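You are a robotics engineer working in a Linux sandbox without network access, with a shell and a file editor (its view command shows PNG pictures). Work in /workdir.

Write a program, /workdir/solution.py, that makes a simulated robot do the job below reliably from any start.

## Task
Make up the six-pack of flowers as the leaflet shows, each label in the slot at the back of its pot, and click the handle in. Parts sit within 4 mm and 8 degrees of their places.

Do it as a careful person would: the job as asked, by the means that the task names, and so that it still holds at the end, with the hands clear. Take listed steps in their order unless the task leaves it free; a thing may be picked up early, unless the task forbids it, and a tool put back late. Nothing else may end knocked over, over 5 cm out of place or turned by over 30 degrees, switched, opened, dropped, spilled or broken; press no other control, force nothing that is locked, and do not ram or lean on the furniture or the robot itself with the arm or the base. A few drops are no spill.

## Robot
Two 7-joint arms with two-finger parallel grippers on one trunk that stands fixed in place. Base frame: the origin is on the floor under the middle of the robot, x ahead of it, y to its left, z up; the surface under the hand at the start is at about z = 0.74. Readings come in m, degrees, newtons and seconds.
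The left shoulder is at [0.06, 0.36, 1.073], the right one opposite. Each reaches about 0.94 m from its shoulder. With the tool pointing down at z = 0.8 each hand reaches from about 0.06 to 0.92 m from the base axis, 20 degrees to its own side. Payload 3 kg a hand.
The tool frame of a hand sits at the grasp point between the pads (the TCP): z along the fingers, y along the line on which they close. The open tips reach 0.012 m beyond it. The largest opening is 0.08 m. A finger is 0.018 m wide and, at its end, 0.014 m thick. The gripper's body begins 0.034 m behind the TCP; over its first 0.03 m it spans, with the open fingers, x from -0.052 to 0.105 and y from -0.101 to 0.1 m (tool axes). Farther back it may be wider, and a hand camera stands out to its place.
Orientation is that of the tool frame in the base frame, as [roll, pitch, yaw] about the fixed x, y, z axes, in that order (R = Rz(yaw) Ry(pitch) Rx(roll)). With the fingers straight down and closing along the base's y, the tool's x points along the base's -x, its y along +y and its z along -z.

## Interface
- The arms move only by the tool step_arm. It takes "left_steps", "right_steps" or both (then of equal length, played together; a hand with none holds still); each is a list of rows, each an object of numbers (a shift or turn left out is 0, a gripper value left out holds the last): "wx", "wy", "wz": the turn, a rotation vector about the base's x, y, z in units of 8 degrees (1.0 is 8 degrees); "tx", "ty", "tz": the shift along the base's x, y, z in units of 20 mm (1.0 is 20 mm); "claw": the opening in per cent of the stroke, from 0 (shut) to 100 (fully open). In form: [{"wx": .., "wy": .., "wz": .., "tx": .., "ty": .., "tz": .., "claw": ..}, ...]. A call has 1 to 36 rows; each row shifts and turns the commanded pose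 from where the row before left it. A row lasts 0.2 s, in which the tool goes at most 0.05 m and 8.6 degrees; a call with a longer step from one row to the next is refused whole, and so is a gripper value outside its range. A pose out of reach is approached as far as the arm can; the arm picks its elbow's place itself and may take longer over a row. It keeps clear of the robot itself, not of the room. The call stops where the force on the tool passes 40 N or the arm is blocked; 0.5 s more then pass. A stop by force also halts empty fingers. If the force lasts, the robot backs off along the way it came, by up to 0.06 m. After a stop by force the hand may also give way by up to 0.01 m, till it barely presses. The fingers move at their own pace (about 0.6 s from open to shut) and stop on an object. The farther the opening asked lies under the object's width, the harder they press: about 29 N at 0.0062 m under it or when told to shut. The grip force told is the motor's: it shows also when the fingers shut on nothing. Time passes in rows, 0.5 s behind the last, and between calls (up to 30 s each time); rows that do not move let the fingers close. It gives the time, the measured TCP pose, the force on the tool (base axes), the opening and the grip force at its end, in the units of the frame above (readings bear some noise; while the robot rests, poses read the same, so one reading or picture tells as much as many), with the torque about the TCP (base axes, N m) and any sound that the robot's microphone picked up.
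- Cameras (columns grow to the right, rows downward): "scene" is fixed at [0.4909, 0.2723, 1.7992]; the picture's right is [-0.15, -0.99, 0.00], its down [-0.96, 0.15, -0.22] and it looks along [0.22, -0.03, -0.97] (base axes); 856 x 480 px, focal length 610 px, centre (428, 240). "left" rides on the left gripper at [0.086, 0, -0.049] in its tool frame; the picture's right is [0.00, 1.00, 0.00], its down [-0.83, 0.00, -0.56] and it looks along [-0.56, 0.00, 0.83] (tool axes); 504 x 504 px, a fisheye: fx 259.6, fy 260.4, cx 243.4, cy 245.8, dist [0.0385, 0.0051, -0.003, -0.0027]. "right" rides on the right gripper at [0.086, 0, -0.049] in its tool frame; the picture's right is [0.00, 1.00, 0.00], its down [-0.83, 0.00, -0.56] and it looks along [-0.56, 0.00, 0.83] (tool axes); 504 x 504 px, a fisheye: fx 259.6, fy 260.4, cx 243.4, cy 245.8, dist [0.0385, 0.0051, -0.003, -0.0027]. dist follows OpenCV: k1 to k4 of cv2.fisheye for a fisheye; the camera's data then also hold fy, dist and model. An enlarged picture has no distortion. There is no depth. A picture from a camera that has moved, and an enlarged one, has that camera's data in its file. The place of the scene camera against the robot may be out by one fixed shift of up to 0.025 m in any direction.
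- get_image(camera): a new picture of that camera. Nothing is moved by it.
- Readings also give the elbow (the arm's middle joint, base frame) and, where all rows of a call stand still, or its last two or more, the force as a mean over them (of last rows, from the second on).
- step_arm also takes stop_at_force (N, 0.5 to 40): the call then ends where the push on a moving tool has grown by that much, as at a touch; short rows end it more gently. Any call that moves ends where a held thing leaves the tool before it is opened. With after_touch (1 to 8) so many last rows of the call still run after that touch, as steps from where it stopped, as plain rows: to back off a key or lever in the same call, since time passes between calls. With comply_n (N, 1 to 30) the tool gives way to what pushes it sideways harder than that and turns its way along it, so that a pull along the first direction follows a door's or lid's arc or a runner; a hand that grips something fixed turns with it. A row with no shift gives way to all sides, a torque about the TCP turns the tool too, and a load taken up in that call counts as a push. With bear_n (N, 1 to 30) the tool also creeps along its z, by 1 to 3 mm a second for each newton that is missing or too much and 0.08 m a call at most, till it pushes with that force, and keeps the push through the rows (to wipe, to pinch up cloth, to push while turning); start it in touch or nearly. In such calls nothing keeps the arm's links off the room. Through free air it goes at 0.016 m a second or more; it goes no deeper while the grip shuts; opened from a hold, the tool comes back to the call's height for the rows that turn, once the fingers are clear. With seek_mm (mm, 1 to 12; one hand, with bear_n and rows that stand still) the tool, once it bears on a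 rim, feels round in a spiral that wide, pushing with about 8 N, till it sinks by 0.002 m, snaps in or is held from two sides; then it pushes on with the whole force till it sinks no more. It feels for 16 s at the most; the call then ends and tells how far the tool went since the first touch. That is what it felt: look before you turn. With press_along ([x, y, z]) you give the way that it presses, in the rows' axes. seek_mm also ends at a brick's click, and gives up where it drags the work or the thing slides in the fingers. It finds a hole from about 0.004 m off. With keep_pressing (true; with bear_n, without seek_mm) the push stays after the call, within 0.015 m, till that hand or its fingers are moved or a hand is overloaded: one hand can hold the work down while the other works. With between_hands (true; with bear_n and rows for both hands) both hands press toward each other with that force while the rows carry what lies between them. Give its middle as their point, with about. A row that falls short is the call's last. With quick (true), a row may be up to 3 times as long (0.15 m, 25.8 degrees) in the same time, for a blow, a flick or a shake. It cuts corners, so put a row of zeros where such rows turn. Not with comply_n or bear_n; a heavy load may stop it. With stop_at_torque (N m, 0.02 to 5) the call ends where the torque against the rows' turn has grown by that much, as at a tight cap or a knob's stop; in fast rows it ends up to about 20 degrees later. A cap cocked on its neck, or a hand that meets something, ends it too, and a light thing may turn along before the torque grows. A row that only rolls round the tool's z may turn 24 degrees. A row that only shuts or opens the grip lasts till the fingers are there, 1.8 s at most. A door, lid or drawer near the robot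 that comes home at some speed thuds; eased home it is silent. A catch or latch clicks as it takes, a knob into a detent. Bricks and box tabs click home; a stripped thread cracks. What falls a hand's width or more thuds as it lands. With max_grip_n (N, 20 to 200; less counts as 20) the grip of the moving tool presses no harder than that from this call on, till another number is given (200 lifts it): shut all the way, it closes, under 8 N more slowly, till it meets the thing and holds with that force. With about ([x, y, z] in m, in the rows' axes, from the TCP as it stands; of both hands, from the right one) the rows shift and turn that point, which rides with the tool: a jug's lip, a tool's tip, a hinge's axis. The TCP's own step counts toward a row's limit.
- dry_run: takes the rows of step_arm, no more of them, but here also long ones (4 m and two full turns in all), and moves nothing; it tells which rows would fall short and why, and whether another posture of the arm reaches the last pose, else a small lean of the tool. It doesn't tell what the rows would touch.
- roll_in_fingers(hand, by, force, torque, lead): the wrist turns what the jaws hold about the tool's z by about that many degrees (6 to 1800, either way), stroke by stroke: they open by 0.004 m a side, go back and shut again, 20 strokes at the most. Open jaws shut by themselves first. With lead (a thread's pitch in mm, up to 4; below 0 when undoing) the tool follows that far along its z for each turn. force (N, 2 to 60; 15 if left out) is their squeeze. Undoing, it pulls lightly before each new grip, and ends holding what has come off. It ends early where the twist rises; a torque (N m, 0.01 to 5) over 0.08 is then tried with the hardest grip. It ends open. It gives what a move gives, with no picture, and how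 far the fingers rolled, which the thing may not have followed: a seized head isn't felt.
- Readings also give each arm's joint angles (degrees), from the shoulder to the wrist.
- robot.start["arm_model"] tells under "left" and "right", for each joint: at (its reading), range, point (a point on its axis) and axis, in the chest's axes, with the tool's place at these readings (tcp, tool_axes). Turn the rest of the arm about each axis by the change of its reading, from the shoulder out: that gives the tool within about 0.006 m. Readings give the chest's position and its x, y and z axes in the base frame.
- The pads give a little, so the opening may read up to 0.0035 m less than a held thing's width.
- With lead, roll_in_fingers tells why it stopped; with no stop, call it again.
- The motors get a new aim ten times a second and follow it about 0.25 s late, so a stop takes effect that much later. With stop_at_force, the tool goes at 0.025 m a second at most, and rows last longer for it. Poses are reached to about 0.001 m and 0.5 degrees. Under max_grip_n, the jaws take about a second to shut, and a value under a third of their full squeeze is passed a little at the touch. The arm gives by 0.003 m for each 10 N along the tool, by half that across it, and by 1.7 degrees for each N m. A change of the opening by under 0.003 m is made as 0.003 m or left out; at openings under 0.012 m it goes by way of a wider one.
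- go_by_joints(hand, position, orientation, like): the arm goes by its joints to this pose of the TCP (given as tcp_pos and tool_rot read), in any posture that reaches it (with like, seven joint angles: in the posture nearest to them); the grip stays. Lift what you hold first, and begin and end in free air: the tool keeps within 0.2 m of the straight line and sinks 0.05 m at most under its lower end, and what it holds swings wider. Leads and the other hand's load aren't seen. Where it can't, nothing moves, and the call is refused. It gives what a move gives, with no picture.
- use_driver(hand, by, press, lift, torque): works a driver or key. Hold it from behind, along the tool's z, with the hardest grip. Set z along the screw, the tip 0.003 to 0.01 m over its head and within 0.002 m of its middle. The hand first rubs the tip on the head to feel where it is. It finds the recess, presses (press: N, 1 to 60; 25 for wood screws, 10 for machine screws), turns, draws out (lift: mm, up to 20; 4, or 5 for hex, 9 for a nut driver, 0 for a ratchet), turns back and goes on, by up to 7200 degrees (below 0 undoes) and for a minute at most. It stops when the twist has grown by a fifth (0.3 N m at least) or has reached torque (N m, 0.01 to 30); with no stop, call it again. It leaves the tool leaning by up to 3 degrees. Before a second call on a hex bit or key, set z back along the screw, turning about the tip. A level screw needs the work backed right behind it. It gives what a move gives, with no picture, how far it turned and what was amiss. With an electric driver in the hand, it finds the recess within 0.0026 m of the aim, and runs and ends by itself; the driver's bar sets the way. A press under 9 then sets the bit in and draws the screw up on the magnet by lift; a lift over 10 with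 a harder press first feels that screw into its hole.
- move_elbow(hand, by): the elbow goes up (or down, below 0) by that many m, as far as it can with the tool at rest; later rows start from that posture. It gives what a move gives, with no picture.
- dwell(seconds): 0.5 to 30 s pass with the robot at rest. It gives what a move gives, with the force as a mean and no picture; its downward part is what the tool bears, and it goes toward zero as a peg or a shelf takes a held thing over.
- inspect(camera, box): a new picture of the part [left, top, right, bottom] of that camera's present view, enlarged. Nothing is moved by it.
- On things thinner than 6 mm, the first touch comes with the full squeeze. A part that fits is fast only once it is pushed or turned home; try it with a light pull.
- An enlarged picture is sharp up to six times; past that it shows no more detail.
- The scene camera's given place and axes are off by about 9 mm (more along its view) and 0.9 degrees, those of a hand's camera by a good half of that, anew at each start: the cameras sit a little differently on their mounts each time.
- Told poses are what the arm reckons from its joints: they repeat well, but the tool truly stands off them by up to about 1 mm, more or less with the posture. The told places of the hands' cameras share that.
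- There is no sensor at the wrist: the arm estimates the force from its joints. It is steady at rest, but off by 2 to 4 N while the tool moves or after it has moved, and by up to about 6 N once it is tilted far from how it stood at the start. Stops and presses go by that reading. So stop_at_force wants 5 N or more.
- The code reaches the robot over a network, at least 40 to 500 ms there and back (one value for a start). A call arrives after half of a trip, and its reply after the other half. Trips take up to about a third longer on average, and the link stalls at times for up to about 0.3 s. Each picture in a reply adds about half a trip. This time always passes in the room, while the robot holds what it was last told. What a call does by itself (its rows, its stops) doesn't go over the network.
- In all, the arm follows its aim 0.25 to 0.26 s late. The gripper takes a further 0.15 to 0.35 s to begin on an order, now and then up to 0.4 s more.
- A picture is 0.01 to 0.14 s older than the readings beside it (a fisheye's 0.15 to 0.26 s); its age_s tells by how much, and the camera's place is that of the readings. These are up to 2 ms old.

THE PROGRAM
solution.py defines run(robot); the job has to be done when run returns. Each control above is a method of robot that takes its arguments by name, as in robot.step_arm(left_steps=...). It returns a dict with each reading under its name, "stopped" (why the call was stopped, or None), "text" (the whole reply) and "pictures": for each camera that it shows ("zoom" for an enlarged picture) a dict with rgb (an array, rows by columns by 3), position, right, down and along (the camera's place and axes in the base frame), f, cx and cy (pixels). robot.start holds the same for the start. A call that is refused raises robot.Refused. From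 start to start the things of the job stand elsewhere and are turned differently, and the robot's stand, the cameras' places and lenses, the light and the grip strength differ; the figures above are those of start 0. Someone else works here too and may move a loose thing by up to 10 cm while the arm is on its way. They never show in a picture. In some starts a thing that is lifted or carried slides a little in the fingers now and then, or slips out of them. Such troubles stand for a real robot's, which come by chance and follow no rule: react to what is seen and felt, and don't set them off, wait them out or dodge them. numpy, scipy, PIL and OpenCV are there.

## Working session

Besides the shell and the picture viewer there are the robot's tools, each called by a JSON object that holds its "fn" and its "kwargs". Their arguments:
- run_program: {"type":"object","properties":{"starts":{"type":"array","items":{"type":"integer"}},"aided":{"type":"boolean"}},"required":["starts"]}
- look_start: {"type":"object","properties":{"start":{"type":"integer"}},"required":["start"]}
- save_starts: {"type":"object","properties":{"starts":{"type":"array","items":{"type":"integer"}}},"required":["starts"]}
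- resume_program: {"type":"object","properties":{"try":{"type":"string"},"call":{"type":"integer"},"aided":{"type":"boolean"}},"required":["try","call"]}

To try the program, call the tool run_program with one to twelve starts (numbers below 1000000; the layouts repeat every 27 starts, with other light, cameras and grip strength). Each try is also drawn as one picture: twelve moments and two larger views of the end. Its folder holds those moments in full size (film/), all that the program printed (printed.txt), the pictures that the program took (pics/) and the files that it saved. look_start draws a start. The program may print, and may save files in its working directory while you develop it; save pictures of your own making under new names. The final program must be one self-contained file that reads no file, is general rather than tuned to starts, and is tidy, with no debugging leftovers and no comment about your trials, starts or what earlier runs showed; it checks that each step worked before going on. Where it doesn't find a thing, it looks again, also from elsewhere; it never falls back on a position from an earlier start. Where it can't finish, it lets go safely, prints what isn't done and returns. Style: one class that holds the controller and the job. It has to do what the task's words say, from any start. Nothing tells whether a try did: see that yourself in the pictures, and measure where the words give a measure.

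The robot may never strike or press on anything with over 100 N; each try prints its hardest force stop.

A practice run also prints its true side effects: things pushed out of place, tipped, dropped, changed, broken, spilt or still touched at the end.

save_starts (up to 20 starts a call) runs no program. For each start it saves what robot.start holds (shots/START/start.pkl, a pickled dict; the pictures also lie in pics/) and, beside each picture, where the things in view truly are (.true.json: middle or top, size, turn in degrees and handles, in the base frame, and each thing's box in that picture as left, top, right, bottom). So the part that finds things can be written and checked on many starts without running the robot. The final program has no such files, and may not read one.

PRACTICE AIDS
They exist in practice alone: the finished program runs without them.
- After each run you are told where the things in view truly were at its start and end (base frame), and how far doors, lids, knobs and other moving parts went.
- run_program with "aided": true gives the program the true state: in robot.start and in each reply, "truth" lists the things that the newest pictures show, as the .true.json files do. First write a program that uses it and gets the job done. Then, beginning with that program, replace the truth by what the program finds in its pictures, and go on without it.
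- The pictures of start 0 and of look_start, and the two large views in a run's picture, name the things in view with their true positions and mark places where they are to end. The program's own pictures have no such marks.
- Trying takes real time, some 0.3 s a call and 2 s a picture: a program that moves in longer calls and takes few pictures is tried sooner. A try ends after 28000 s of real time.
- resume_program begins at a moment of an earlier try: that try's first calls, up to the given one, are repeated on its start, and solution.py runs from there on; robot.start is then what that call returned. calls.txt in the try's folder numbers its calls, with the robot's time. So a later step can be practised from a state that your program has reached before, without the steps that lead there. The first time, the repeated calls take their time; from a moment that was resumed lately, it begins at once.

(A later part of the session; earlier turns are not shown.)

```bash
cd /workdir && cat src/g_job.py
```

```text
    # The job

    def attempt(self, step):
        """Tells whether a step worked; looks for whatever slipped out of a hand meanwhile."""
        try:
            return step()
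        except InterruptedError as slip:
            name = self.held[slip.args[0]][0]
            self.release(slip.args[0], 0.07)
            self.at[name] = flat(*self.at[name][:2, 3], TABLE, heading(self.at[name]))
            self.search([name], self.at[name][:2, 3])
            return False

    def persist(self, name, step, tries=6):
        """Repeats a step till a part is in its place."""
        if not any(self.attempt(step) for _ in range(tries)):
            raise RuntimeError(f"the {name} could not be put in its place")
        self.done.append(name)

    def get_bearings(self):
        """Finds the carrier, calibrates both cameras on it, and finds the parts and the free ground."""
        for y, spin in ((0.3, 180), (0.2, 170), (0.4, -170), (0.1, 180)):
            centre = np.array([0.74, y, TABLE])
            self.at.pop("carrier", None)
            seen = self.find_carrier(self.view_from("left", centre, 0.3, 0.46, spin), centre, 0.2)
            if self.note("carrier", seen) is not None and self.calibrate("left", ((spin, 30), (-90, 0), (0, 0))):
                break
        else:
            raise RuntimeError("the carrier was not found")
        views = [self.search(["deck", "handle"], self.at["carrier"][:2, 3] + (0, 0.25))]
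        centre = np.r_[self.at["carrier"][:2, 3] - (0, 0.28), TABLE]
        self.view_from("right", centre, 0.3, 0.46)
        if not self.calibrate("right", ((180, 30), (90, 0), (30, 0))):
            self.search(["carrier"], self.at["carrier"][:2, 3])
            if not self.calibrate("right", ((170, 25), (100, 0), (40, 0))):
                raise RuntimeError("the right camera could not be calibrated")
        views.append(self.search(["block", *HOLES], centre))
        hull = cv2.convexHull(self.obstacles("handle", "handle stand")[:, :2].astype(np.float32))
        back = np.mean(sorted(self.at[colour][0, 3] for colour in HOLES)[3:])
        self.ground = [(x, y) for x in np.arange(back, 0.45, -0.03) for y in centre[1] + np.arange(-0.2, 0.53, 0.04)
                       if cv2.pointPolygonTest(hull, (x, y), True) > 0.02 or any(bare(view, (x, y, TABLE)) for view in views)]

    def check_load(self, hand, views, slack=IN_PADS, rolls=(0,)):
        """Measures how the thing in a hand lies there, also if it has slid or swung; tells whether it was seen."""
        (name, grip), tool = self.held[hand], self.tool(hand)
        small = [frame(rotation=turn("xy", (roll, swing))) for roll in rolls for swing in rolls]
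        large = [frame((x * MM, 0, z * MM), turn("y", swing)) for swing in range(-15, 16, 3) for x in (0, -4, 4) for z in (0, 5)]
        for slides, least in ((small, SURE_SHARE), (small + large, LEAST_SHARE)):
            seen = self.match(views, name, [tool @ slide @ grip for slide in slides], slack, inv(grip), least)
            if seen is not None:
                self.held[hand] = name, inv(tool) @ seen
                for view in views:
                    view["bodies"][name] = seen, BODIES[kind_of(name)]
                return True
        return False

    def check_carrier(self, hand):
        """Makes sure where the carrier is; tells whether it is still about where it was."""
        known = self.at["carrier"]
        view = self.look(hand, carry(known, CARRIER[:, :3] * 1.1))
        if self.note("carrier", self.match([view], "carrier", [known], LEVEL, least=SURE_SHARE)) is None:
            self.search(["carrier"], known[:2, 3])
            return False
        return near(known, self.at["carrier"], 0.004, 2)

    def line_up(self, measure, hover, ends, play, skew):
        """Brings the left hand's load over its place, till a picture shows its ends within some play of that.

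        Returns the place as last measured, or None where it or the load isn't seen. A small skew is left alone.
        """
        for attempt in range(8):
            place = measure()
            if place is None:
                return None
            goal, load = shifted(place, hover * UP), self.load("left")
            if attempt and (abs(carry(inv(goal) @ load, ends) - ends) < play).all():
                break
            over = self.tool_for("left", frame(goal[:3, 3], load[:3, :3]) if near(goal, load, 1, skew) else goal)
            self.move("left", shifted(over, 0.006 * UP), over, pace=0.006)
        return place

    # The deck

    def take_deck(self):
        self.travel("left", reachable("left", shifted(self.at["deck"] @ DECK_GRIP, 0.1 * UP)), opening=0.045)
        deck = self.sight(self.look("left", carry(self.at["deck"], DECK[:, :3] * 1.1)), "deck", 0.015)
        if deck is not None:
            self.move("left", shifted(deck @ DECK_GRIP, 0.03 * UP))
            if self.grasp("left", "deck", deck @ DECK_GRIP, 200):
                self.at.setdefault("empty deck", deck)
                return True
        self.search(["deck"], self.at["deck"][:2, 3])
        return False

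    def aim_deck(self, slack=STEADY):
        """Measures the held deck and the carrier in one picture; returns the deck's seat, or None."""
        view = self.look("left", carry(self.load("left"), np.c_[oblong(0.075, 0.06, 0, 0.072), np.zeros(4)]), 4)
        if not self.check_load("left", [view]):
            return None
        carrier = self.note("carrier", self.match([view], "carrier", [self.at["carrier"]], slack))
        return None if carrier is None else carrier @ flat(0, 0, DECK_SEAT)

    def lay_deck(self):
        if "left" not in self.held and not self.take_deck():
            return False
        self.travel("left", self.tool_for("left", self.at["carrier"] @ flat(0, 0, DECK_SEAT + 0.07)), 0.86)
        seat = self.aim_deck(LEVEL)
        if seat is not None:
            self.move("left", self.tool_for("left", shifted(seat, 0.016 * UP)), stop_at_force=8)
            seat = self.line_up(self.aim_deck, 0.01, DECK_CORNERS, (0.0006, 0.0006, 0.002), 0.15)
        if seat is None:
            self.search(["carrier"], self.at["carrier"][:2, 3])
            return False
        self.rise("left", seat[2, 3] + 0.0005 - self.load("left")[2, 3], pace=0.004, stop_at_force=7)
        seat = self.aim_deck()
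        if seat is None or carry(inv(seat) @ self.load("left"), DECK_CORNERS)[:, 2].max() > 0.004:
            return False
        self.release("left", 0.04)
        self.rise("left", 0.12)
        view = self.look("left", carry(seat, DECK[:, :3] * 1.25))
        return near(seat, self.note("deck", self.match([view], "deck", [seat], FREE)), 0.004, 2)

    # The pots

    def look_at_pot(self, hand, colour):
        return self.look(hand, ring(carry(self.at[colour], (0, 0, 0.042)), 0.06), 1.3 if fallen(self.at[colour]) else 2.5)

    def check_pot(self, hand, colour):
        """Sees whether a pot is where it is taken to be, and which way its slot faces, from other sides if need be."""
        view = self.look_at_pot(hand, colour)
        if self.sight(view, colour, 0.012) is None:
            return False
        if fallen(self.at[colour]):
            return True
        if flower_on(view, self.at[colour]) not in (colour, None):
            return False
        for spin in (-90, 90, 0):
            if self.turn_of_pot(view, colour):
                break
            view = self.view_from(hand, carry(self.at[colour], SLOT[:3, 3]), 0.06, 0.22, spin, 0)
        return True

    def take_pot(self, colour, hand, place):
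        grip = self.choose_grip(colour, hand, place)
        if grip is None:
            return False
        self.travel(hand, reachable(hand, above(self.at[colour] @ grip, 0.07)), opening=0.07)
        if not self.check_pot(hand, colour) or (grip := self.choose_grip(colour, hand, place)) is None:
            return False
        grasp, points = self.at[colour] @ grip, self.obstacles(colour)
        opening = max((0.068, 0.062, 0.057), key=lambda width: min(clearances(grasp, hand_body(width), points).min(), 0.003))
        if not near(grasp, self.tool(hand), 0.1, 12):
            self.travel(hand, reachable(hand, above(grasp, 0.07)))
        if not self.move(hand, above(grasp, 0.035), opening=opening, stop_at_force=6):
            return False
        known = self.at[colour]
        if not near(known, self.sight(self.look_at_pot(hand, colour), colour, 0.004), 0.003, 4):
            return False
        return self.grasp(hand, colour, grasp, 20)

    def put_pot(self, colour, hand, place):
        """Sets the pot in a hand down at a place, or in its hole for None; tells whether it was then seen there."""
        for _ in range(4):
            goal = self.seat(colour) if place is None else place
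            self.travel(hand, reachable(hand, self.tool_for(hand, shifted(goal, 0.06 * UP))))
            self.check_load(hand, [self.look(hand, carry(self.load(hand), ring((0, 0, 0.056), 0.04)))])
            if place is None and not self.check_carrier(hand):
                continue
            goal = self.seat(colour) if place is None else place
            self.move(hand, self.tool_for(hand, shifted(goal, 0.035 * UP)))
            self.move(hand, self.tool_for(hand, shifted(goal, -0.008 * UP)), stop_at_force=6)
            if self.load(hand)[2, 3] < goal[2, 3] + 0.005:
                break
        else:
            raise RuntimeError(f"the {colour} pot does not go down")
        self.release(hand, 0.058)
        self.move(hand, reachable(hand, above(self.tool(hand), 0.07)), pace=0.02)
        self.at[colour] = goal
        if not near(goal, self.sight(self.look_at_pot(hand, colour), colour, 0.012), 0.004 if place is None else 0.01, 8):
            return False
        if place is None:
            self.at[colour] = goal
            self.done.append(colour)
        return True

    def set_pots(self):
        plan, mishaps = None, 0
        while loose := [colour for colour in HOLES if colour not in self.done]:
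            lying = [colour for colour in loose if fallen(self.at[colour])]
            plan = plan or (self.plan_righting(lying[0]) if lying else self.plan_pots())
            if plan:
                move = plan.pop(0)
                if self.attempt(lambda: self.take_pot(*move) and self.put_pot(*move)):
                    continue
            mishaps, plan = mishaps + (4 if plan is None else 1), None
            if mishaps > 12:
                raise RuntimeError("no way was found to set the remaining pots")
            self.search(loose, np.mean([self.at[colour][:2, 3] for colour in loose], axis=0))

    # The labels

    def read_labels(self):
        """Finds the block and notes which label stands in which of its slots."""
        for spin in (0, 180, -30, -150):
            view = self.view_from("left", self.at["block"][:3, 3] + 0.04 * UP, 0.12, 0.25, spin, 0)
            block = self.sight(view, "block", 0.015)
            if block is None:
                self.search(["block"], self.at["block"][:2, 3])
                continue
            self.slots.update({commonest_colour(view, carry(block @ slot, HEAD_FACE)): slot for slot in BLOCK_SLOTS})
            if set(HOLES) <= set(self.slots):
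                return
        raise RuntimeError("not all labels were found in the block")

    def take_label(self, colour):
        ends = self.at["block"] @ self.slots[colour], self.at[colour] @ SLOT
        grip = min(LABEL_GRIPS, key=lambda grip: max(0.99, *(stretch("left", shifted(end @ grip, 0.02 * UP)) for end in ends)))
        self.travel("left", shifted(ends[0] @ grip, 0.03 * UP), opening=0.018)
        block = self.sight(self.look("left", carry(self.at["block"], BLOCK * 1.1)), "block", 0.01)
        if block is not None:
            label = self.at[colour + " label"] = block @ self.slots[colour]
            self.move("left", shifted(label @ grip, 0.018 * UP))
            if self.grasp("left", colour + " label", label @ grip, 200):
                self.rise("left", 0.03, pace=0.01)
                return True
        self.search(["block"], self.at["block"][:2, 3])
        return False

    def aim_label(self, colour):
        """Measures the held label and its slot in one picture; returns the slot's pose, or None."""
        name, slot = colour + " label", self.at[colour] @ SLOT
        view = self.look("left", ring(slot[:3, 3] + 0.012 * UP, 0.034), 8)
        label = self.match([view], name, [self.load("left") @ flat(x * MM, 0, 0) for x in (-1, 0, 1)], HELD_LABEL)
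        if label is None:
            return None
        self.held["left"], view["bodies"][name] = (name, inv(self.tool("left")) @ label), (label, BODIES["label"])
        guesses = [slot @ flat(x * MM, y * MM, 0) for x in (-2, 0, 2) for y in (-2, 0, 2)]
        seen = self.match([view], colour + " slot", guesses, SLOT_SLACK)
        if seen is None:
            return None
        slot = flat(*seen[:2, 3], slot[2, 3], heading(seen))
        self.at[colour] = slot @ inv(SLOT)
        return slot

    def set_label(self, colour):
        if "left" not in self.held and not self.take_label(colour):
            return False
        self.travel("left", self.tool_for("left", shifted(self.at[colour] @ SLOT, 0.012 * UP)))
        for _ in range(4):
            slot = self.line_up(lambda: self.aim_label(colour), 0.003, np.zeros((1, 3)), (0.0006, 0.002, 0.002), 2.5)
            if slot is None:
                self.travel("left", shifted(self.tool("left"), 0.08 * UP))
                self.check_carrier("left")
                return False
            depth = self.load("left")[2, 3] - slot[2, 3] + 0.0075
            if self.rise("left", -depth, pace=0.004, stop_at_force=6) and self.load("left")[2, 3] < slot[2, 3] - 0.005:
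                self.release("left", 0.008)
                self.rise("left", 0.03, pace=0.01)
                return self.settle_label(colour)
            self.rise("left", 0.01, pace=0.005)
        return False

    def settle_label(self, colour):
        """Sees whether a label has slid to the bottom of its slot, and taps it down if not."""
        name, seat = colour + " label", shifted(self.at[colour] @ SLOT, -SLOT_DEPTH * UP)
        for spin in (180, 0, -150, -30):
            view = self.view_from("left", seat[:3, 3] + 0.045 * UP, 0.05, 0.2, spin, 0, 5)
            guesses = [seat @ frame((0, 0, z * MM), turn("x", lean)) for z in (0, 4, 8, 12, 16) for lean in (-3, 0, 3)]
            label = self.match([view], name, guesses, SET_LABEL)
            if label is None or commonest_colour(view, carry(label, HEAD_FACE)) != colour:
                continue
            self.at[name] = label
            if near(seat, label, 0.004, 8):
                return True
            tap = seat @ frame((0.007, 0, 0.083), hand_axes(-90))
            self.travel("left", shifted(tap, 0.025 * UP), opening=0)
            self.move("left", tap, pace=0.004, stop_at_force=6)
        raise RuntimeError(f"the {name} was not seen in its slot")

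    # The handle

    def take_handle(self):
        self.travel("left", reachable("left", shifted(self.at["handle"] @ HANDLE_GRIP, 0.08 * UP)), 0.97, opening=0.045)
        handle = self.sight(self.look("left", carry(self.at["handle"], np.vstack(HANDLE_PARTS) * 1.1)), "handle", 0.015)
        if handle is not None:
            self.move("left", shifted(handle @ HANDLE_GRIP, 0.03 * UP))
            if self.grasp("left", "handle", handle @ HANDLE_GRIP, 200):
                self.rise("left", 0.035, pace=0.01)
                return True
        self.search(["handle"], self.at["handle"][:2, 3])
        return False

    def aim_handle(self):
        """Measures the held handle and the carrier from above and from the side; returns the sockets' top, or None."""
        views = [self.look("left", ring(carry(self.at["carrier"], (0, y, 0.045)), 0.05), 2) for y in (0.11, -0.105)]
        carrier = self.note("carrier", self.match(views, "carrier", [self.at["carrier"]], LEVEL))
        if carrier is None:
            return None
        side = self.look("right", carry(carrier, [(x, y, z) for x, y in oblong(0.08, 0.14) for z in (0, 0.21)]), 2)
        seen = self.match([side], "carrier", [carrier], LEVEL)
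        if seen is not None:
            side["pose"] = carrier @ inv(seen) @ side["pose"]
        found = self.check_load("left", [side] + views, HELD_HANDLE, (0, -1.2, 1.2))
        return carrier @ flat(0, 0, SOCKET_TOP) if found else None

    def fit_handle(self):
        if "left" not in self.held and not self.take_handle():
            return False
        self.travel("left", self.tool_for("left", self.at["carrier"] @ flat(0, 0, SOCKET_TOP + 0.015)), 1.0)
        facing = heading(self.at["carrier"]) + 65
        self.cross("right", self.stance("right", carry(self.at["carrier"], (0, -0.07, 0.08)), 0.34, hand_axes(facing, 22, facing)), 0.95)
        top = self.line_up(self.aim_handle, 0.005, HANDLE_ENDS, (0.0012, 0.0012, 0.002), 0.3)
        if top is None:
            self.search(["carrier"], self.at["carrier"][:2, 3])
            return False
        self.rise("left", TABLE - self.load("left")[2, 3], pace=0.004, stop_at_force=7)
        if self.load("left")[2, 3] > TABLE + HANDLE_SEAT + 0.008:
            return False
        for force in (15, 22, 30):
            self.play("left", [{}] * 5, bear_n=force, press_along=[0, 0, -1])
            if any(sound in self.now["text"].partition("heard:")[2] for sound in ("snap", "click")):
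                self.release("left", 0.04)
                self.rise("left", 0.08, pace=0.03)
                return True
        return False

    def work(self):
        self.get_bearings()
        self.persist("deck", self.lay_deck)
        self.set_pots()
        self.read_labels()
        for colour in HOLES:
            self.persist(colour + " label", lambda: self.set_label(colour))
        self.persist("handle", self.fit_handle)
        for hand in SIDE:
            self.park(hand)

    def give_up(self, trouble):
        """Says what isn't done, puts back what the hands hold and takes them clear."""
        parts = ["deck", *HOLES, *(colour + " label" for colour in HOLES), "handle"]
        print(f"Stopped: {trouble}. Not done:", ", ".join(name + " pot" * (name in HOLES) for name in parts if name not in self.done))
        for hand in list(self.held):
            back = self.tool_for(hand, self.taken_from[hand])
            self.travel(hand, reachable(hand, shifted(back, 0.04 * UP)))
            self.move(hand, back, pace=0.005, stop_at_force=6)
            self.release(hand, self.width(hand) + 0.01)
        for hand in SIDE:
            self.park(hand)


def run(robot):
    job = SixPack(robot)
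    try:
        job.work()
    except (RuntimeError, robot.Refused) as trouble:
        job.give_up(trouble)
```

```bash
cd /workdir && cat dev.py mk.sh mkres.py sm.py t12.py ed.py tools.py; ls runs | tail -30
```

```text
# ---- dev harness ----
import pickle, traceback, time, functools
GIVE_UP=False; _T={}; _LOG=open('trace.txt','w'); _VIEWS=[]; _DEPTH=[0]; _CALLS=[0]
def _show(p):
    if isinstance(p,np.ndarray) and p.shape==(4,4):
        return '[%.1f %.1f %.1f|%.1f %.1f %.1f]'%(*(p[:3,3]*1000),*Rotation.from_matrix(p[:3,:3]).as_euler('xyz',degrees=True))
    if isinstance(p,dict): return 'v%d'%p['n'] if 'told' in p else '{'+' '.join(k+_show(v) for k,v in p.items())+'}'
    if isinstance(p,(list,tuple)): return '('+' '.join(map(_show,p[:8]))+')'
    if isinstance(p,np.ndarray): return np.array2string(p,precision=4,suppress_small=True) if p.size<7 else '..'
    if isinstance(p,float): return '%.4g'%p
    return str(p)
def say(*a): _LOG.write('%3d '%_CALLS[0]+' '*_DEPTH[0]+' '.join(x if isinstance(x,str) else _show(x) for x in a)+'\n'); _LOG.flush()
_fit=fit; _SH=[]
def fit(*a,**k):
    r=_fit(*a,**k); _SH.append(r[1]); return r
class _Robot:
    def __init__(s,r): s.r=r; s.start=r.start; s.Refused=r.Refused
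    def __getattr__(s,n):
        def f(**k):
            _CALLS[0]+=1; old=getattr(s,'last',{}); s.last=getattr(s.r,n)(**k)
            if n in('move_elbow','go_by_joints'): h=k['hand']; say(n,h,str(s.last[h+'_joint angles']))
            return s.last
        return f
def _wrap(name,mode):
    f=getattr(SixPack,name,None)
    if f is None: return
    def g(self,*a,**k):
        if mode=='in': say('>',name,*[x for x in a[:3] if not callable(x) and(not isinstance(x,np.ndarray) or x.shape==(4,4))]); _DEPTH[0]+=1
        _SH.clear()
        try: r=f(self,*a,**k)
        except InterruptedError:
            if name=='move': say('SLIP',self.tool(a[0]),self.width(a[0]))
            raise
        finally:
            if mode=='in': _DEPTH[0]-=1
        if mode=='in': say('<',name,r) if r is not None else None
        elif name=='look':
            r['n']=len(_VIEWS); _VIEWS.append({**{q:v for q,v in r.items() if q!='image'},'at':dict(self.at),'held':dict(self.held),'done':list(self.done),'tool':self.tool(a[0]),'shape':r['image'].shape,'joints':self.now[a[0]+'_joint angles'],'call':_CALLS[0],'truth':self.robot.last.get('truth')})
            for t in self.robot.last.get('truth') or []:
                c=np.array(t['centre']); o=_T.get(t['name'])
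                if o is not None and 'leaves' not in t['name'] and norm(c-o)>.008 and not any(n.split()[0] in t['name'] for n,_ in self.held.values()): say('  TRUE',t['name'],str(t['centre']),wrap(t.get('yaw',0)+90.0),'tilt',t.get('tilt'),'was',str(o.tolist()))
                _T[t['name']]=c
                for h,(n,p) in self.held.items():
                    if t['name']=={'deck':'pot deck','handle':'carrier handle'}.get(n,n if ' ' in n else n+' flower'):
                        L=self.load(h); e=carry(inv(self.tool(h)),[c,carry(L,(0,0,{'deck':.002,'handle':.0745,'pot':.028,'label':.035}[kind_of(n)]))])
                        say('  HELD',n,'true-believed(tool)',np.round((e[0]-e[1])*1000,1),'tilt',t.get('tilt'),'believed %.1f'%np.degrees(np.arccos(min(L[2,2],1))),'w',self.width(h))
        elif name=='match':
            if a[1]!='any pot': say('match',a[0][0],a[1],r,'%.2f'%max(_SH))
        elif name=='move':
            h=a[0]; t=self.tool(h)
            if not r:
                say('move',h,'ok' if r else 'STOP' if self.now['stopped'] else 'SHORT',t,'err',np.round((t[:3,3]-a[-1][:3,3])*1000,1),'F',np.array(self.now[h+'_force']),'w',self.width(h),(self.now['stopped'] or '')[:110].replace('the force on the tool changed by as much as was asked','touch')[15:115])
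        else: say(name,*[x for x in a if isinstance(x,(str,float,int))],'->',r)
        if name=='play': pass
        return r
    setattr(SixPack,name,g)
for _n in 'look match move claw calibrate plan_pots plan_righting'.split()+globals().get('OUT',[]): _wrap(_n,'out')
for _n in 'get_bearings line_up give_up lay_deck take_pot put_pot set_label read_labels settle_label fit_handle search'.split(): _wrap(_n,'in')
_play=SixPack.play
def _p(self,*a,**k):
    r=_play(self,*a,**k)
    for l in self.now['text'].split('\n'):
        if any(w in l.lower() for w in('sound','heard','click','thud','left the','slid','slip')): say('TEXT',l[:200])
    return r
SixPack.play=_p
def truth(s,*names,cam='scene'):
    r=s.robot.get_image(camera=cam); T={t['name']:t for t in r.get('truth',[])}
    for n in T:
        if any(k in n for k in names) and 'leaves' not in n: say('T',n,str(T[n]['centre']),wrap(T[n].get('yaw',0)+90.0),T[n].get('tilt'))
    return T
def run(robot):
    s=SixPack(_Robot(robot)); t=time.time()
    try: (globals().get('experiment') or SixPack.work)(s)
    except Exception as t:
        e=traceback.format_exc(); say('Error',repr(t)) if isinstance(t,RuntimeError) else say(e); print(e[-80:])
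        if GIVE_UP: s.give_up(t)
    finally:
        say('end',s.done,s.fix,'clock',s.now['clock'])
        pickle.dump(dict(views=_VIEWS,state={k:v for k,v in s.__dict__.items() if k not in('robot','lens','now')}),open('dev.pkl','wb'))
#!/bin/sh
cd /workdir; cat src/*.py dev.py $1 > solution.py; python3 -c "import ast;ast.parse(open('solution.py').read())"
# usage: mkres.py run experiment.py  -> solution.py that restores the state saved by that run
import sys,pickle,base64,zlib,subprocess
D=pickle.load(open(f'/workdir/runs/{sys.argv[1]}/dev.pkl','rb')); st=D['state']
if len(sys.argv)>3:
    v=D['views'][int(sys.argv[3])]; st.update(at=v['at'],held=v['held'],done=v['done'],working=v['hand'])
blob=base64.b64encode(zlib.compress(pickle.dumps(st))).decode()
open('/tmp/res.py','w').write(open(sys.argv[2]).read()+f'''
_STATE="{blob}"
_run=run
def run(robot):
    import base64,zlib
    pics={{h:robot.get_image(camera=h)['pictures'][h] for h in SIDE}}
    r=robot.step_arm(left_steps=[{{}}]); robot.start={{**robot.start,**r,'pictures':pics}}
    init=SixPack.__init__
    def new(s,rb):
        init(s,rb); st=pickle.loads(zlib.decompress(base64.b64decode(_STATE))); st.pop('aim',0); s.__dict__.update(st)
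    SixPack.__init__=new
    _run(robot)
''')
subprocess.run(['/workdir/mk.sh','/tmp/res.py'])
# summary of runs: sm.py prefix
import sys,glob,re
for d in sorted(glob.glob(f'/workdir/runs/{sys.argv[1]}*'),key=lambda d:int(d.split('start')[-1])):
    L=open(d+'/trace.txt').read().split('\n'); print('==',d.split('/')[-1],L[-2][:4],L[-2].split('clock')[-1])
    seen_search=0
    for i,l in enumerate(L):
        k=0
        if '> search' in l: seen_search+=1; k=seen_search>2
        if any(w in l for w in('False','Error','TEXT','SLIP','SHORT','  File')) or (' None ' in l and 'match' in l): k=1
        if 'heard: snap' in l or 'SHORT' in l and ' w 0.040' in l or 'slot None' in l and 'take_pot' in [x for x in L[:i] if '> ' in x][-1]: k=0
        if 'STOP' in l:
            e=re.search(r'err \[(.*?)\]',l)[1].split(); k=not(3<float(e[2])<13 and 'touch' in l and float(re.search(r' w (\S+)',l)[1])>.01)
        if 'HELD' in l:
            e=list(map(float,re.search(r'\[(.*?)\]',l)[1].split())); t=re.search(r'tilt (\S+) believed (\S+)',l); k=max(map(abs,e))>2.6 or abs(float(t[1].replace('None','0'))-float(t[2]))>2.4
        if 'TRUE' in l and not any('release' in x or 'claw' in x for x in L[max(i-3,0):i]): k=1
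        if k: print(re.sub(' +',' ',l)[:int(sys.argv[2]) if len(sys.argv)>2 else 135])
from tools import *
# usage: "run:start:v,v run:start:v" cols scale [truth name] : overlay match poses from the trace
import re
ims=[]
for spec in sys.argv[1].split():
  r,idx=spec.rsplit(':',1); V=views(r); tr=open(rundir(r)+'/trace.txt').read()
  for i in map(int,idx.split(',')):
    v=V[i]; im=draw(v,np.zeros((0,3))); s=job(v)
    for m in re.finditer(r'match v%d ([a-z ]+) \[(\S+) (\S+) (\S+)\|(\S+) (\S+) (\S+)\]'%i,tr):
        q=list(map(float,m.groups()[1:])); P=frame(np.array(q[:3])/1000,turn('xyz',q[3:]))
        im=draw(v,carry(P,s.edges_of(m[1])(v,P)[:,:3]),1,im,(0,0,255) if m[1]=='carrier' else (255,255,0))
    ims.append(tag(v,im))
    if len(sys.argv)>4:
        for t in v.get('truth') or []:
            if any(k in t['name'] for k in sys.argv[4].split(',')) and 'leaves' not in t['name']: print(r,i,t['name'],t['centre'],t.get('yaw',0)+90,t.get('tilt'))
mont(ims,int(sys.argv[2]),'v/a.png',float(sys.argv[3]))
class Ed:
    def __init__(s,p): s.p='/workdir/'+p; s.s=open(s.p).read()
    def rep(s,a,b):
        assert s.s.count(a)==1,(s.s.count(a),a)
        s.s=s.s.replace(a,b); open(s.p,'w').write(s.s); return s
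    def cut(s,a,b,new):
        i=s.s.index(a); j=s.s.index(b,i) if b else len(s.s)
        s.s=s.s[:i]+new+s.s[j:]; open(s.p,'w').write(s.s); return s
import glob, pickle, sys, time, os
import numpy as np, cv2
from mont import mont
np.set_printoptions(suppress=True,linewidth=200,precision=3)
SRC=''.join(open(f).read() for f in sorted(glob.glob('/workdir/src/*.py'))); open('/tmp/src.py','w').write(SRC); exec(compile(SRC,'/tmp/src.py','exec'))
def prep(v,fix=np.eye(4)):
    im=v['rgb'].astype('f'); v['image']=cv2.GaussianBlur(im,(0,0),0.8); v['pose']=v['told']@fix; return v
def load(run):
    return {p['name']:(prep(p) if 'rgb' in p else p) for p in pickle.load(open(f'/workdir/runs/{run}/log.pkl','rb'))}
def tpose(t,z=None): return flat(*t['centre'][:2],t['foot_top_z'][0] if z is None else z,wrap(t['yaw']+90))
def show(p): return '[%.1f %.1f %.1f | %.1f %.1f %.1f]'%(*(p[:3,3]*1000),*Rotation.from_matrix(p[:3,:3]).as_euler('xyz',degrees=True))
def draw(v,P,k=1,im=None,col=(0,0,255)):
    if im is None: im=cv2.resize(v['rgb'][...,::-1],None,fx=k,fy=k,interpolation=cv2.INTER_CUBIC)
    for u in project(v,np.asarray(P)[:,:3]):
        if np.all(abs(u)<2000): cv2.circle(im,tuple(np.round(((u+.5)*k-.5)*8).astype(int)),7,col,-1,cv2.LINE_AA,3)
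    return im
def white(v):
    px=v['image'][::4,::4].reshape(-1,3); l=px.sum(1); sat=(px.max(1)-px.min(1))/(px.max(1)+1)
    sel=(l>np.percentile(l,45))&(l<np.percentile(l,90)); sel&=sat<=np.percentile(sat[sel],70)
    v['white']=np.median(px[sel],0); return v
def rect(v,pose,xr,yr,ppm=5,grid=10,gamma=1):
    xs=np.arange(xr[0],xr[1],1/ppm); ys=np.arange(yr[1],yr[0],-1/ppm)
    X,Y=np.meshgrid(xs,ys); P=carry(pose,np.stack([X,Y,X*0],-1)/1000)
    uv=project(v,P).astype('f')
    im=cv2.remap(v['rgb'][...,::-1].copy(),uv[...,0],uv[...,1],cv2.INTER_CUBIC)
    im=((im/255)**gamma*255).astype('u1')
    if grid:
        o=im.copy()
        for x in range(int(np.ceil(xr[0]/grid))*grid,int(xr[1]),grid):
            u=int(round((x-xr[0])*ppm)); cv2.line(o,(u,0),(u,9999),(255,255,0))
            for i in (im,o): cv2.putText(i,str(x),(u+1,10),0,.33,(0,0,255))
        for y in range(int(np.ceil(yr[0]/grid))*grid,int(yr[1]),grid):
            w=int(round((yr[1]-y)*ppm)); cv2.line(o,(0,w),(9999,w),(255,255,0))
            for i in (im,o): cv2.putText(i,str(y),(0,w-1),0,.33,(0,0,255))
        im=cv2.addWeighted(im,.75,o,.25,0)
    return im
FIX0=dict(left=nudge(np.r_[np.array([-0.4,-0.6,-13.2])/1000,np.radians([0.33,0.31,-0.19])]),right=nudge(np.r_[np.array([0.6,-0.35,9.0])/1000,np.radians([0.05,-0.18,0.7])]))
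def views(run):
    run=rundir(run)
    D=pickle.load(open(run+'/dev.pkl','rb')); V=D['views']; F=sorted(glob.glob(run+'/pics/*_zoom.png'),key=lambda f:int(os.path.basename(f).split('_')[0]))[-len(V):]
    for v,f in zip(V,F):
        v['rgb']=cv2.imread(f)[...,::-1].copy(); k=v['shape'][0]/len(v['rgb']) if 'shape' in v else 1
        if k<1: v['raw']=v['rgb']; v['rgb']=cv2.resize(v['rgb'],v['shape'][1::-1],interpolation=cv2.INTER_AREA)
        v['image']=cv2.GaussianBlur(v['rgb'].astype('f'),(0,0),0.8)
    return V
def job(v):
    s=SixPack.__new__(SixPack); s.at=dict(v['at']); s.held=dict(v['held']); s.done=list(v['done']); return s
def tag(v,im=None):
    return cv2.putText(v['rgb'][...,::-1].copy() if im is None else im,str(v['n']),(5,25),0,.9,(0,255,255),2)
def rundir(run):
    if ':' in run: a,b=run.split(':'); return f'/workdir/runs/{a}_start{b}'
    return sorted(glob.glob(f'/workdir/runs/{run}*'))[-1]
021_start61
021_start62
021_start63
022_start63
023_start61
023_start62
023_start64
023_start65
023_start66
023_start67
023_start68
023_start69
024_start66
025_start66
026_start61
027_start61
028_start66
029_start66
030_start66
031_start66
032_start70
032_start71
032_start72
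032_start73
032_start74
032_start75
032_start76
032_start77
032_start78
032_start79
```

```bash
cd /workdir && for s in 70 73 79; do echo "=== $s"; grep -n "" runs/032_start$s/trace.txt | awk -F: '{print}' | grep -v "match v.* \(carrier\|deck\|handle\|block\)" | sed -n '/take_pot/,$p' | cut -c1-170 | head -90; done
```

```text
=== 70
47: 47 > take_pot orange left [862.8 203.4 740.0|0.0 0.0 -5.1]
48: 49  match v18 orange [747.0 -64.5 740.0|0.0 -0.0 -11.4] 0.71
49: 49  match v18 orange slot [763.1 -67.8 791.1|0.0 0.0 -11.1] 1.00
50: 51  match v19 orange [747.0 -64.7 740.1|0.0 -0.0 -11.4] 0.68
51: 53  claw left 0 -> 0.0515
52: 53 < take_pot True
53: 53 > put_pot orange left [862.8 203.4 740.0|0.0 0.0 -5.1]
54: 55    HELD orange true-believed(tool) [ 0.2 -1.3  0.3] tilt 0 believed 0.3 w 0.0515
55: 55  match v20 orange [863.5 203.2 800.1|0.2 -0.1 -4.9] 0.70
56: 57  move left STOP [844.3 204.4 799.5|-179.9 -25.1 -5.0] err [ 0.6 -0.5  8.9] F [-2.1  0.1 -1.4] w 0.0515 3 (left hand): touch; the commanded pose now li
57: 58  claw left 0.058 -> 0.0578
58: 60    TRUE orange flower [0.863, 0.204, 0.768] -5 tilt 0 was [0.863, 0.204, 0.827]
59: 60  match v21 orange [863.0 202.9 740.1|0.0 -0.0 -4.8] 0.83
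60: 60 < put_pot True
61: 60 > take_pot purple left None
62: 62  match v22 purple [775.5 8.9 740.1|0.0 0.0 -4.4] 0.89
63: 62  match v22 purple slot [791.9 7.7 791.1|0.0 -0.0 -4.4] 1.00
64: 64  match v23 purple [775.7 8.7 740.1|0.0 0.0 -4.3] 0.84
65: 66  claw left 0 -> 0.0518
66: 66 < take_pot True
67: 66 > put_pot purple left None
68: 67  TEXT stopped in row 7 (left hand): the held thing left the tool; the commanded pose is now the measured one
69: 67  SLIP [750.8 35.8 919.4|-179.9 -29.8 -7.7] 0.0317
70: 68 claw left 0.07 -> 0.07
71: 68 > search (purple)
72: 71    TRUE purple flower [0.752, 0.017, 0.768] -4 tilt 0 was [0.776, 0.009, 0.768]
73: 71 < search v24
74: 71 > search (purple yellow red pink orange white)
75: 73 < search v25
76: 73 plan_pots -> ((purple left None) (white right [832.8 -276.6 740.0|0.0 0.0 -18.7]) (red right [802.8 -36.6 740.0|0.0 0.0 -13.1]) (red left None) (yellow right [802.
77: 73 > take_pot purple left None
78: 76  match v26 purple [752.0 16.5 740.1|0.0 -0.0 -4.0] 0.90
79: 76  match v26 purple slot [768.3 15.3 791.1|0.0 -0.0 -4.1] 1.00
80: 78  match v27 purple [751.9 16.7 740.1|0.0 0.0 -3.9] 0.82
81: 80  claw left 0 -> 0.0518
82: 80 < take_pot True
83: 80 > put_pot purple left None
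84: 82    HELD purple true-believed(tool) [ 0.2 -0.9  0.6] tilt 0 believed 0.2 w 0.0518
85: 82  match v28 purple [729.8 123.0 805.8|-0.1 -0.4 -20.0] 0.72
86: 83    HELD purple true-believed(tool) [-0.4 -1.   0.7] tilt 0 believed 0.4 w 0.0518
88: 85  move left STOP [715.4 128.7 800.2|-179.9 -29.9 -19.6] err [ 0.5 -0.6  8.8] F [-3.2  1.6 -1.1] w 0.0518 3 (left hand): touch; the commanded pose now li
89: 86  claw left 0.058 -> 0.0578
90: 88    TRUE purple flower [0.73, 0.124, 0.773] -20 tilt 0 was [0.73, 0.124, 0.833]
91: 88  match v30 purple [729.6 123.8 745.1|0.0 0.0 -19.8] 0.88
92: 88 < put_pot True
93: 88 > take_pot white right [832.8 -276.6 740.0|0.0 0.0 -18.7]
94: 91  match v31 white [842.7 -114.7 740.1|0.0 -0.0 0.5] 0.82
95: 91  match v31 white slot [859.1 -114.6 791.1|0.0 -0.0 0.4] 1.00
96: 93  match v32 white [842.5 -114.4 740.1|0.0 -0.0 0.4] 0.83
97: 95  claw right 0 -> 0.0518
98: 95 < take_pot True
99: 95 > put_pot white right [832.8 -276.6 740.0|0.0 0.0 -18.7]
100: 97    HELD white true-believed(tool) [-0.2 -0.1  0.5] tilt 0 believed 0.3 w 0.0518
101: 97  match v33 white [832.6 -276.9 800.0|0.1 0.2 -18.5] 0.74
102: 99  move right STOP [810.6 -268.7 795.6|-179.9 -25.4 -18.5] err [ 0.1 -0.3  8.5] F [-1.2 -0.6 -0.5] w 0.0518 2 (right hand): touch; the commanded pose now l
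103:100  claw right 0.058 -> 0.0578
104:102    TRUE white flower [0.833, -0.276, 0.768] -18 tilt 0 was [0.833, -0.276, 0.827]
105:102  match v34 white [832.9 -276.6 740.1|0.0 0.0 -18.4] 0.88
106:102 < put_pot True
107:102 > take_pot red right [802.8 -36.6 740.0|0.0 0.0 -13.1]
108:104    TRUE red flower [0.806, -0.032, 0.768] -4 tilt 0 was [0.866, -0.045, 0.768]
109:104  match v35 red None 0.09
110:104 < take_pot False
111:104 > search (yellow red pink orange white)
112:106 < search v36
113:106 plan_pots -> ((red left None) (yellow right [802.8 -36.6 740.0|0.0 0.0 -13.1]) (yellow left None) (orange left None) (pink left None) (white right [802.8 -116.6 7
114:106 > take_pot red left None
115:109  match v37 red [805.8 -32.8 740.1|0.0 -0.0 -4.4] 0.85
116:109  match v37 red slot [822.1 -34.1 791.1|0.0 0.0 -4.5] 1.00
117:111  match v38 red [805.6 -32.8 740.1|-0.0 0.0 -4.4] 0.87
118:113  claw left 0 -> 0.0518
119:113 < take_pot True
120:113 > put_pot red left None
121:115    HELD red true-believed(tool) [-0.3 -0.7  0.3] tilt 0 believed 0.2 w 0.0518
122:115  match v39 red [778.1 259.4 804.9|0.1 -0.1 -19.4] 0.73
123:116    HELD red true-believed(tool) [-0.6 -0.6  0.6] tilt 0 believed 0.1 w 0.0518
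125:118  move left STOP [764.1 263.2 800.1|-179.9 -29.8 -19.9] err [ 0.9 -0.4  8.9] F [-4.7 -0.4  2. ] w 0.0518 2 (left hand): touch; the commanded pose now li
126:119  claw left 0.058 -> 0.0578
127:121    TRUE red flower [0.778, 0.259, 0.773] -20 tilt 0 was [0.778, 0.26, 0.832]
128:121  match v41 red [777.5 258.5 745.0|0.0 -0.0 -20.0] 0.72
129:121 < put_pot True
130:121 > take_pot yellow right [802.8 -36.6 740.0|0.0 0.0 -13.1]
131:124  match v42 yellow [752.1 -176.7 740.0|-0.0 -0.0 10.9] 0.84
132:124  match v42 yellow slot [768.2 -173.6 791.1|0.0 -0.0 10.9] 1.00
133:126  match v43 yellow [752.1 -176.8 740.1|-0.0 -0.0 11.1] 0.66
134:128  claw right 0 -> 0.0515
135:128 < take_pot True
136:128 > put_pot yellow right [802.8 -36.6 740.0|0.0 0.0 -13.1]
137:130    HELD yellow true-believed(tool) [ 0.1 -0.5 -0.1] tilt 0 believed 0.1 w 0.0515
138:130  match v44 yellow [803.0 -37.1 800.6|-0.0 -0.1 -12.8] 0.75
=== 73
40: 41 > take_pot purple left None
41: 43  match v16 purple [746.7 33.0 740.1|-0.0 -0.0 -9.7] 0.85
42: 43  match v16 purple slot [762.8 30.3 791.1|0.0 -0.0 -9.8] 1.00
43: 45  match v17 purple [746.8 33.0 740.1|0.0 0.0 -9.8] 0.82
44: 47  claw left 0 -> 0.0517
45: 47 < take_pot True
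46: 47 > put_pot purple left None
47: 49    HELD purple true-believed(tool) [ 0.1 -0.2 -0. ] tilt 0 believed 0.3 w 0.0517
48: 49  match v18 purple [731.5 150.7 805.5|0.3 -0.2 -16.6] 0.76
49: 50    HELD purple true-believed(tool) [-0.5  0.7  0.3] tilt 0 believed 0.3 w 0.0517
51: 52  move left STOP [716.4 154.0 800.4|180.0 -29.9 -16.2] err [ 0.3 -0.3  8.7] F [-1.3 -0.1  1.7] w 0.0517 2 (left hand): touch; the commanded pose now li
52: 53  claw left 0.058 -> 0.0577
53: 55    TRUE purple flower [0.731, 0.15, 0.773] -16 tilt 0 was [0.731, 0.15, 0.833]
54: 55  match v20 purple [731.2 150.2 745.1|0.0 0.0 -16.3] 0.85
55: 55 < put_pot True
56: 55 > take_pot yellow left None
57: 57  match v21 yellow [734.5 -201.0 740.1|0.0 -0.0 -3.0] 0.86
58: 57  match v21 yellow slot [750.9 -201.9 791.1|0.0 0.0 -3.0] 1.00
59: 59  match v22 yellow [734.0 -201.4 740.1|0.0 -0.0 -2.9] 0.72
60: 61  claw left 0 -> 0.0517
61: 61 < take_pot True
62: 61 > put_pot yellow left None
63: 62  TEXT heard: thud
64: 62  TEXT stopped in row 15 (left hand): the held thing left the tool; the commanded pose is now the measured one
65: 62  SLIP [731.1 64.4 940.1|179.9 -30.0 -11.2] 0.0334
66: 63 claw left 0.07 -> 0.0702
67: 63 > search (yellow)
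68: 65    TRUE yellow flower [0.732, -0.033, 0.763] -28 tilt 83 was [0.734, -0.201, 0.768]
69: 65  match v23 yellow None 0.44
70: 67  match v24 yellow [744.7 -8.8 758.8|-0.0 82.2 -118.2] 0.84
71: 67 < search v23
72: 67 > search (yellow red pink orange white)
73: 70  match v25 yellow None 0.46
74: 72  match v26 yellow [745.7 -8.8 758.8|0.0 82.2 -118.4] 0.98
75: 72 < search v25
76: 72 plan_righting yellow -> None
77: 72 > search (yellow red pink orange white)
78: 74  match v27 yellow None 0.47
79: 76  match v28 yellow [745.8 -8.8 758.8|0.0 82.2 -118.4] 0.98
80: 76 < search v27
81: 76 plan_righting yellow -> None
82: 76 > search (yellow red pink orange white)
83: 78  match v29 yellow None 0.48
84: 80  match v30 yellow [745.5 -8.9 758.8|0.0 82.2 -118.4] 0.98
85: 80 < search v29
86: 80 plan_righting yellow -> None
87: 80 Error RuntimeError('no way was found to set the remaining pots')
88: 80 end (deck purple) {left[3.6 -2.3 1.1|-0.5 -0.6 -0.2] right[-3.2 2.0 14.7|-0.1 0.1 -0.0]} clock 221.7
=== 79
54: 49 > take_pot purple left None
55: 51  match v20 purple [746.1 -38.7 740.1|-0.0 0.0 -22.0] 0.81
56: 51  match v20 purple slot [761.3 -44.9 791.1|-0.0 0.0 -22.1] 1.00
57: 53  match v21 purple [746.0 -39.0 740.1|-0.0 0.0 -22.0] 0.81
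58: 55  claw left 0 -> 0.0515
59: 55 < take_pot True
60: 55 > put_pot purple left None
61: 57    HELD purple true-believed(tool) [-0.5 -0.1  0.4] tilt 0 believed 0.1 w 0.0515
62: 57  match v22 purple [815.8 136.1 805.8|-0.0 -0.2 -0.3] 0.75
63: 58    HELD purple true-believed(tool) [-0.9  0.1  0.4] tilt 0 believed 0.2 w 0.0515
65: 60  move left STOP [796.3 135.9 803.8|180.0 -25.0 -0.4] err [ 0.3 -0.4  8.5] F [-0.9 -0.3  0.2] w 0.0515 2 (left hand): touch; the commanded pose now li
66: 61  claw left 0.058 -> 0.0577
67: 63    TRUE purple flower [0.815, 0.136, 0.773] 0 tilt 0 was [0.815, 0.136, 0.833]
68: 63  match v24 purple [815.0 135.7 745.1|-0.0 0.0 -0.3] 0.84
69: 63 < put_pot True
70: 63 > take_pot orange left [757.3 408.5 740.0|0.0 0.0 0.0]
71: 65  match v25 orange [750.6 -115.3 740.0|0.0 -0.0 -4.3] 0.79
72: 65  match v25 orange slot [767.0 -116.5 791.1|-0.0 -0.0 -4.3] 1.00
73: 67  match v26 orange [750.0 -115.8 740.1|-0.0 0.0 -4.3] 0.83
74: 69  claw left 0 -> 0.0515
75: 69 < take_pot True
76: 69 > put_pot orange left [757.3 408.5 740.0|0.0 0.0 0.0]
77: 71    HELD orange true-believed(tool) [ 0.2 -1.1 -0. ] tilt 0 believed 0.2 w 0.0515
78: 71  match v27 orange [758.7 408.4 800.4|0.2 -0.3 -0.1] 0.81
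79: 73  move left STOP [734.1 408.5 798.9|179.7 -25.0 0.2] err [ 0.6 -0.1  8.3] F [-0.3 -0.7  0.9] w 0.0515 2 (left hand): touch; the commanded pose now li
80: 74  claw left 0.058 -> 0.0577
81: 76    TRUE orange flower [0.757, 0.409, 0.768] 0 tilt 0 was [0.758, 0.409, 0.828]
82: 76  match v28 orange [757.5 408.2 740.0|-0.0 -0.0 -0.3] 0.68
83: 76 < put_pot True
84: 76 > take_pot yellow left None
85: 78  match v29 yellow [744.6 -196.4 740.1|-0.0 0.0 -15.2] 0.87
86: 78  match v29 yellow slot [760.4 -200.7 791.1|-0.0 -0.0 -15.3] 1.00
87: 80  match v30 yellow [744.2 -197.9 740.1|-0.0 -0.0 -14.9] 0.56
88: 82  claw left 0 -> 0.0519
89: 82 < take_pot True
90: 82 > put_pot yellow left None
91: 84    HELD yellow true-believed(tool) [-0.3 -2.1 -0.4] tilt 1 believed 0.4 w 0.0519
92: 84  match v31 yellow [816.1 209.2 805.5|-0.4 -0.4 -0.6] 0.57
93: 85    HELD yellow true-believed(tool) [-1.  -0.6 -0.1] tilt 1 believed 0.6 w 0.0519
95: 87  move left STOP [804.1 207.9 804.1|179.8 -34.1 -0.8] err [ 0.3 -0.1 12.5] F [-1.5  1.4 -0.1] w 0.0519 2 (left hand): touch; the commanded pose now li
96: 88  claw left 0.058 -> 0.0577
97: 90    TRUE yellow flower [0.814, 0.208, 0.773] -1 tilt 0 was [0.815, 0.21, 0.833]
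98: 90  match v33 yellow [814.3 207.4 745.1|-0.0 0.0 -1.0] 0.85
99: 90 < put_pot True
100: 90 > take_pot red left None
101: 92  match v34 red [844.3 -77.3 740.1|-0.0 0.0 -9.1] 0.95
102: 92  match v34 red slot [860.5 -80.0 791.1|-0.0 0.0 -9.3] 1.00
103: 94  match v35 red [844.4 -77.8 740.1|-0.0 -0.0 -9.1] 0.85
104: 96  claw left 0 -> 0.0519
105: 96 < take_pot True
106: 96 > put_pot red left None
107: 97  TEXT heard: thud
108: 97  TEXT stopped in row 7 (left hand): the held thing left the tool; the commanded pose is now the measured one
109: 97  SLIP [824.6 -42.2 920.4|179.9 -35.2 -8.0] 0.0382
110: 98 claw left 0.07 -> 0.0706
111: 98 > search (red)
112:101    TRUE red flower [0.895, -0.069, 0.763] 70 tilt 83 was [0.844, -0.077, 0.768]
113:101  match v36 red [885.8 -96.4 758.8|-0.0 82.2 69.5] 0.95
114:101 < search v36
115:101 > search (red pink orange white)
116:103  match v37 red [886.6 -96.2 758.8|-0.0 82.2 69.6] 0.97
117:106 < search v37
118:106 plan_righting red -> None
119:106 > search (red pink orange white)
120:109  match v39 red [885.7 -96.4 758.8|-0.0 82.2 69.1] 0.96
121:112 < search v39
122:112 plan_righting red -> None
123:112 > search (red pink orange white)
124:115  match v41 red [885.8 -96.4 758.8|-0.0 82.2 69.2] 0.97
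125:118 < search v41
126:118 plan_righting red -> None
127:118 Error RuntimeError('no way was found to set the remaining pots')
128:118 end (deck purple yellow) {left[-5.6 -0.4 3.4|0.2 0.1 -0.4] right[-3.5 1.5 -2.1|-0.1 -0.6 0.4]} clock 275.5
```

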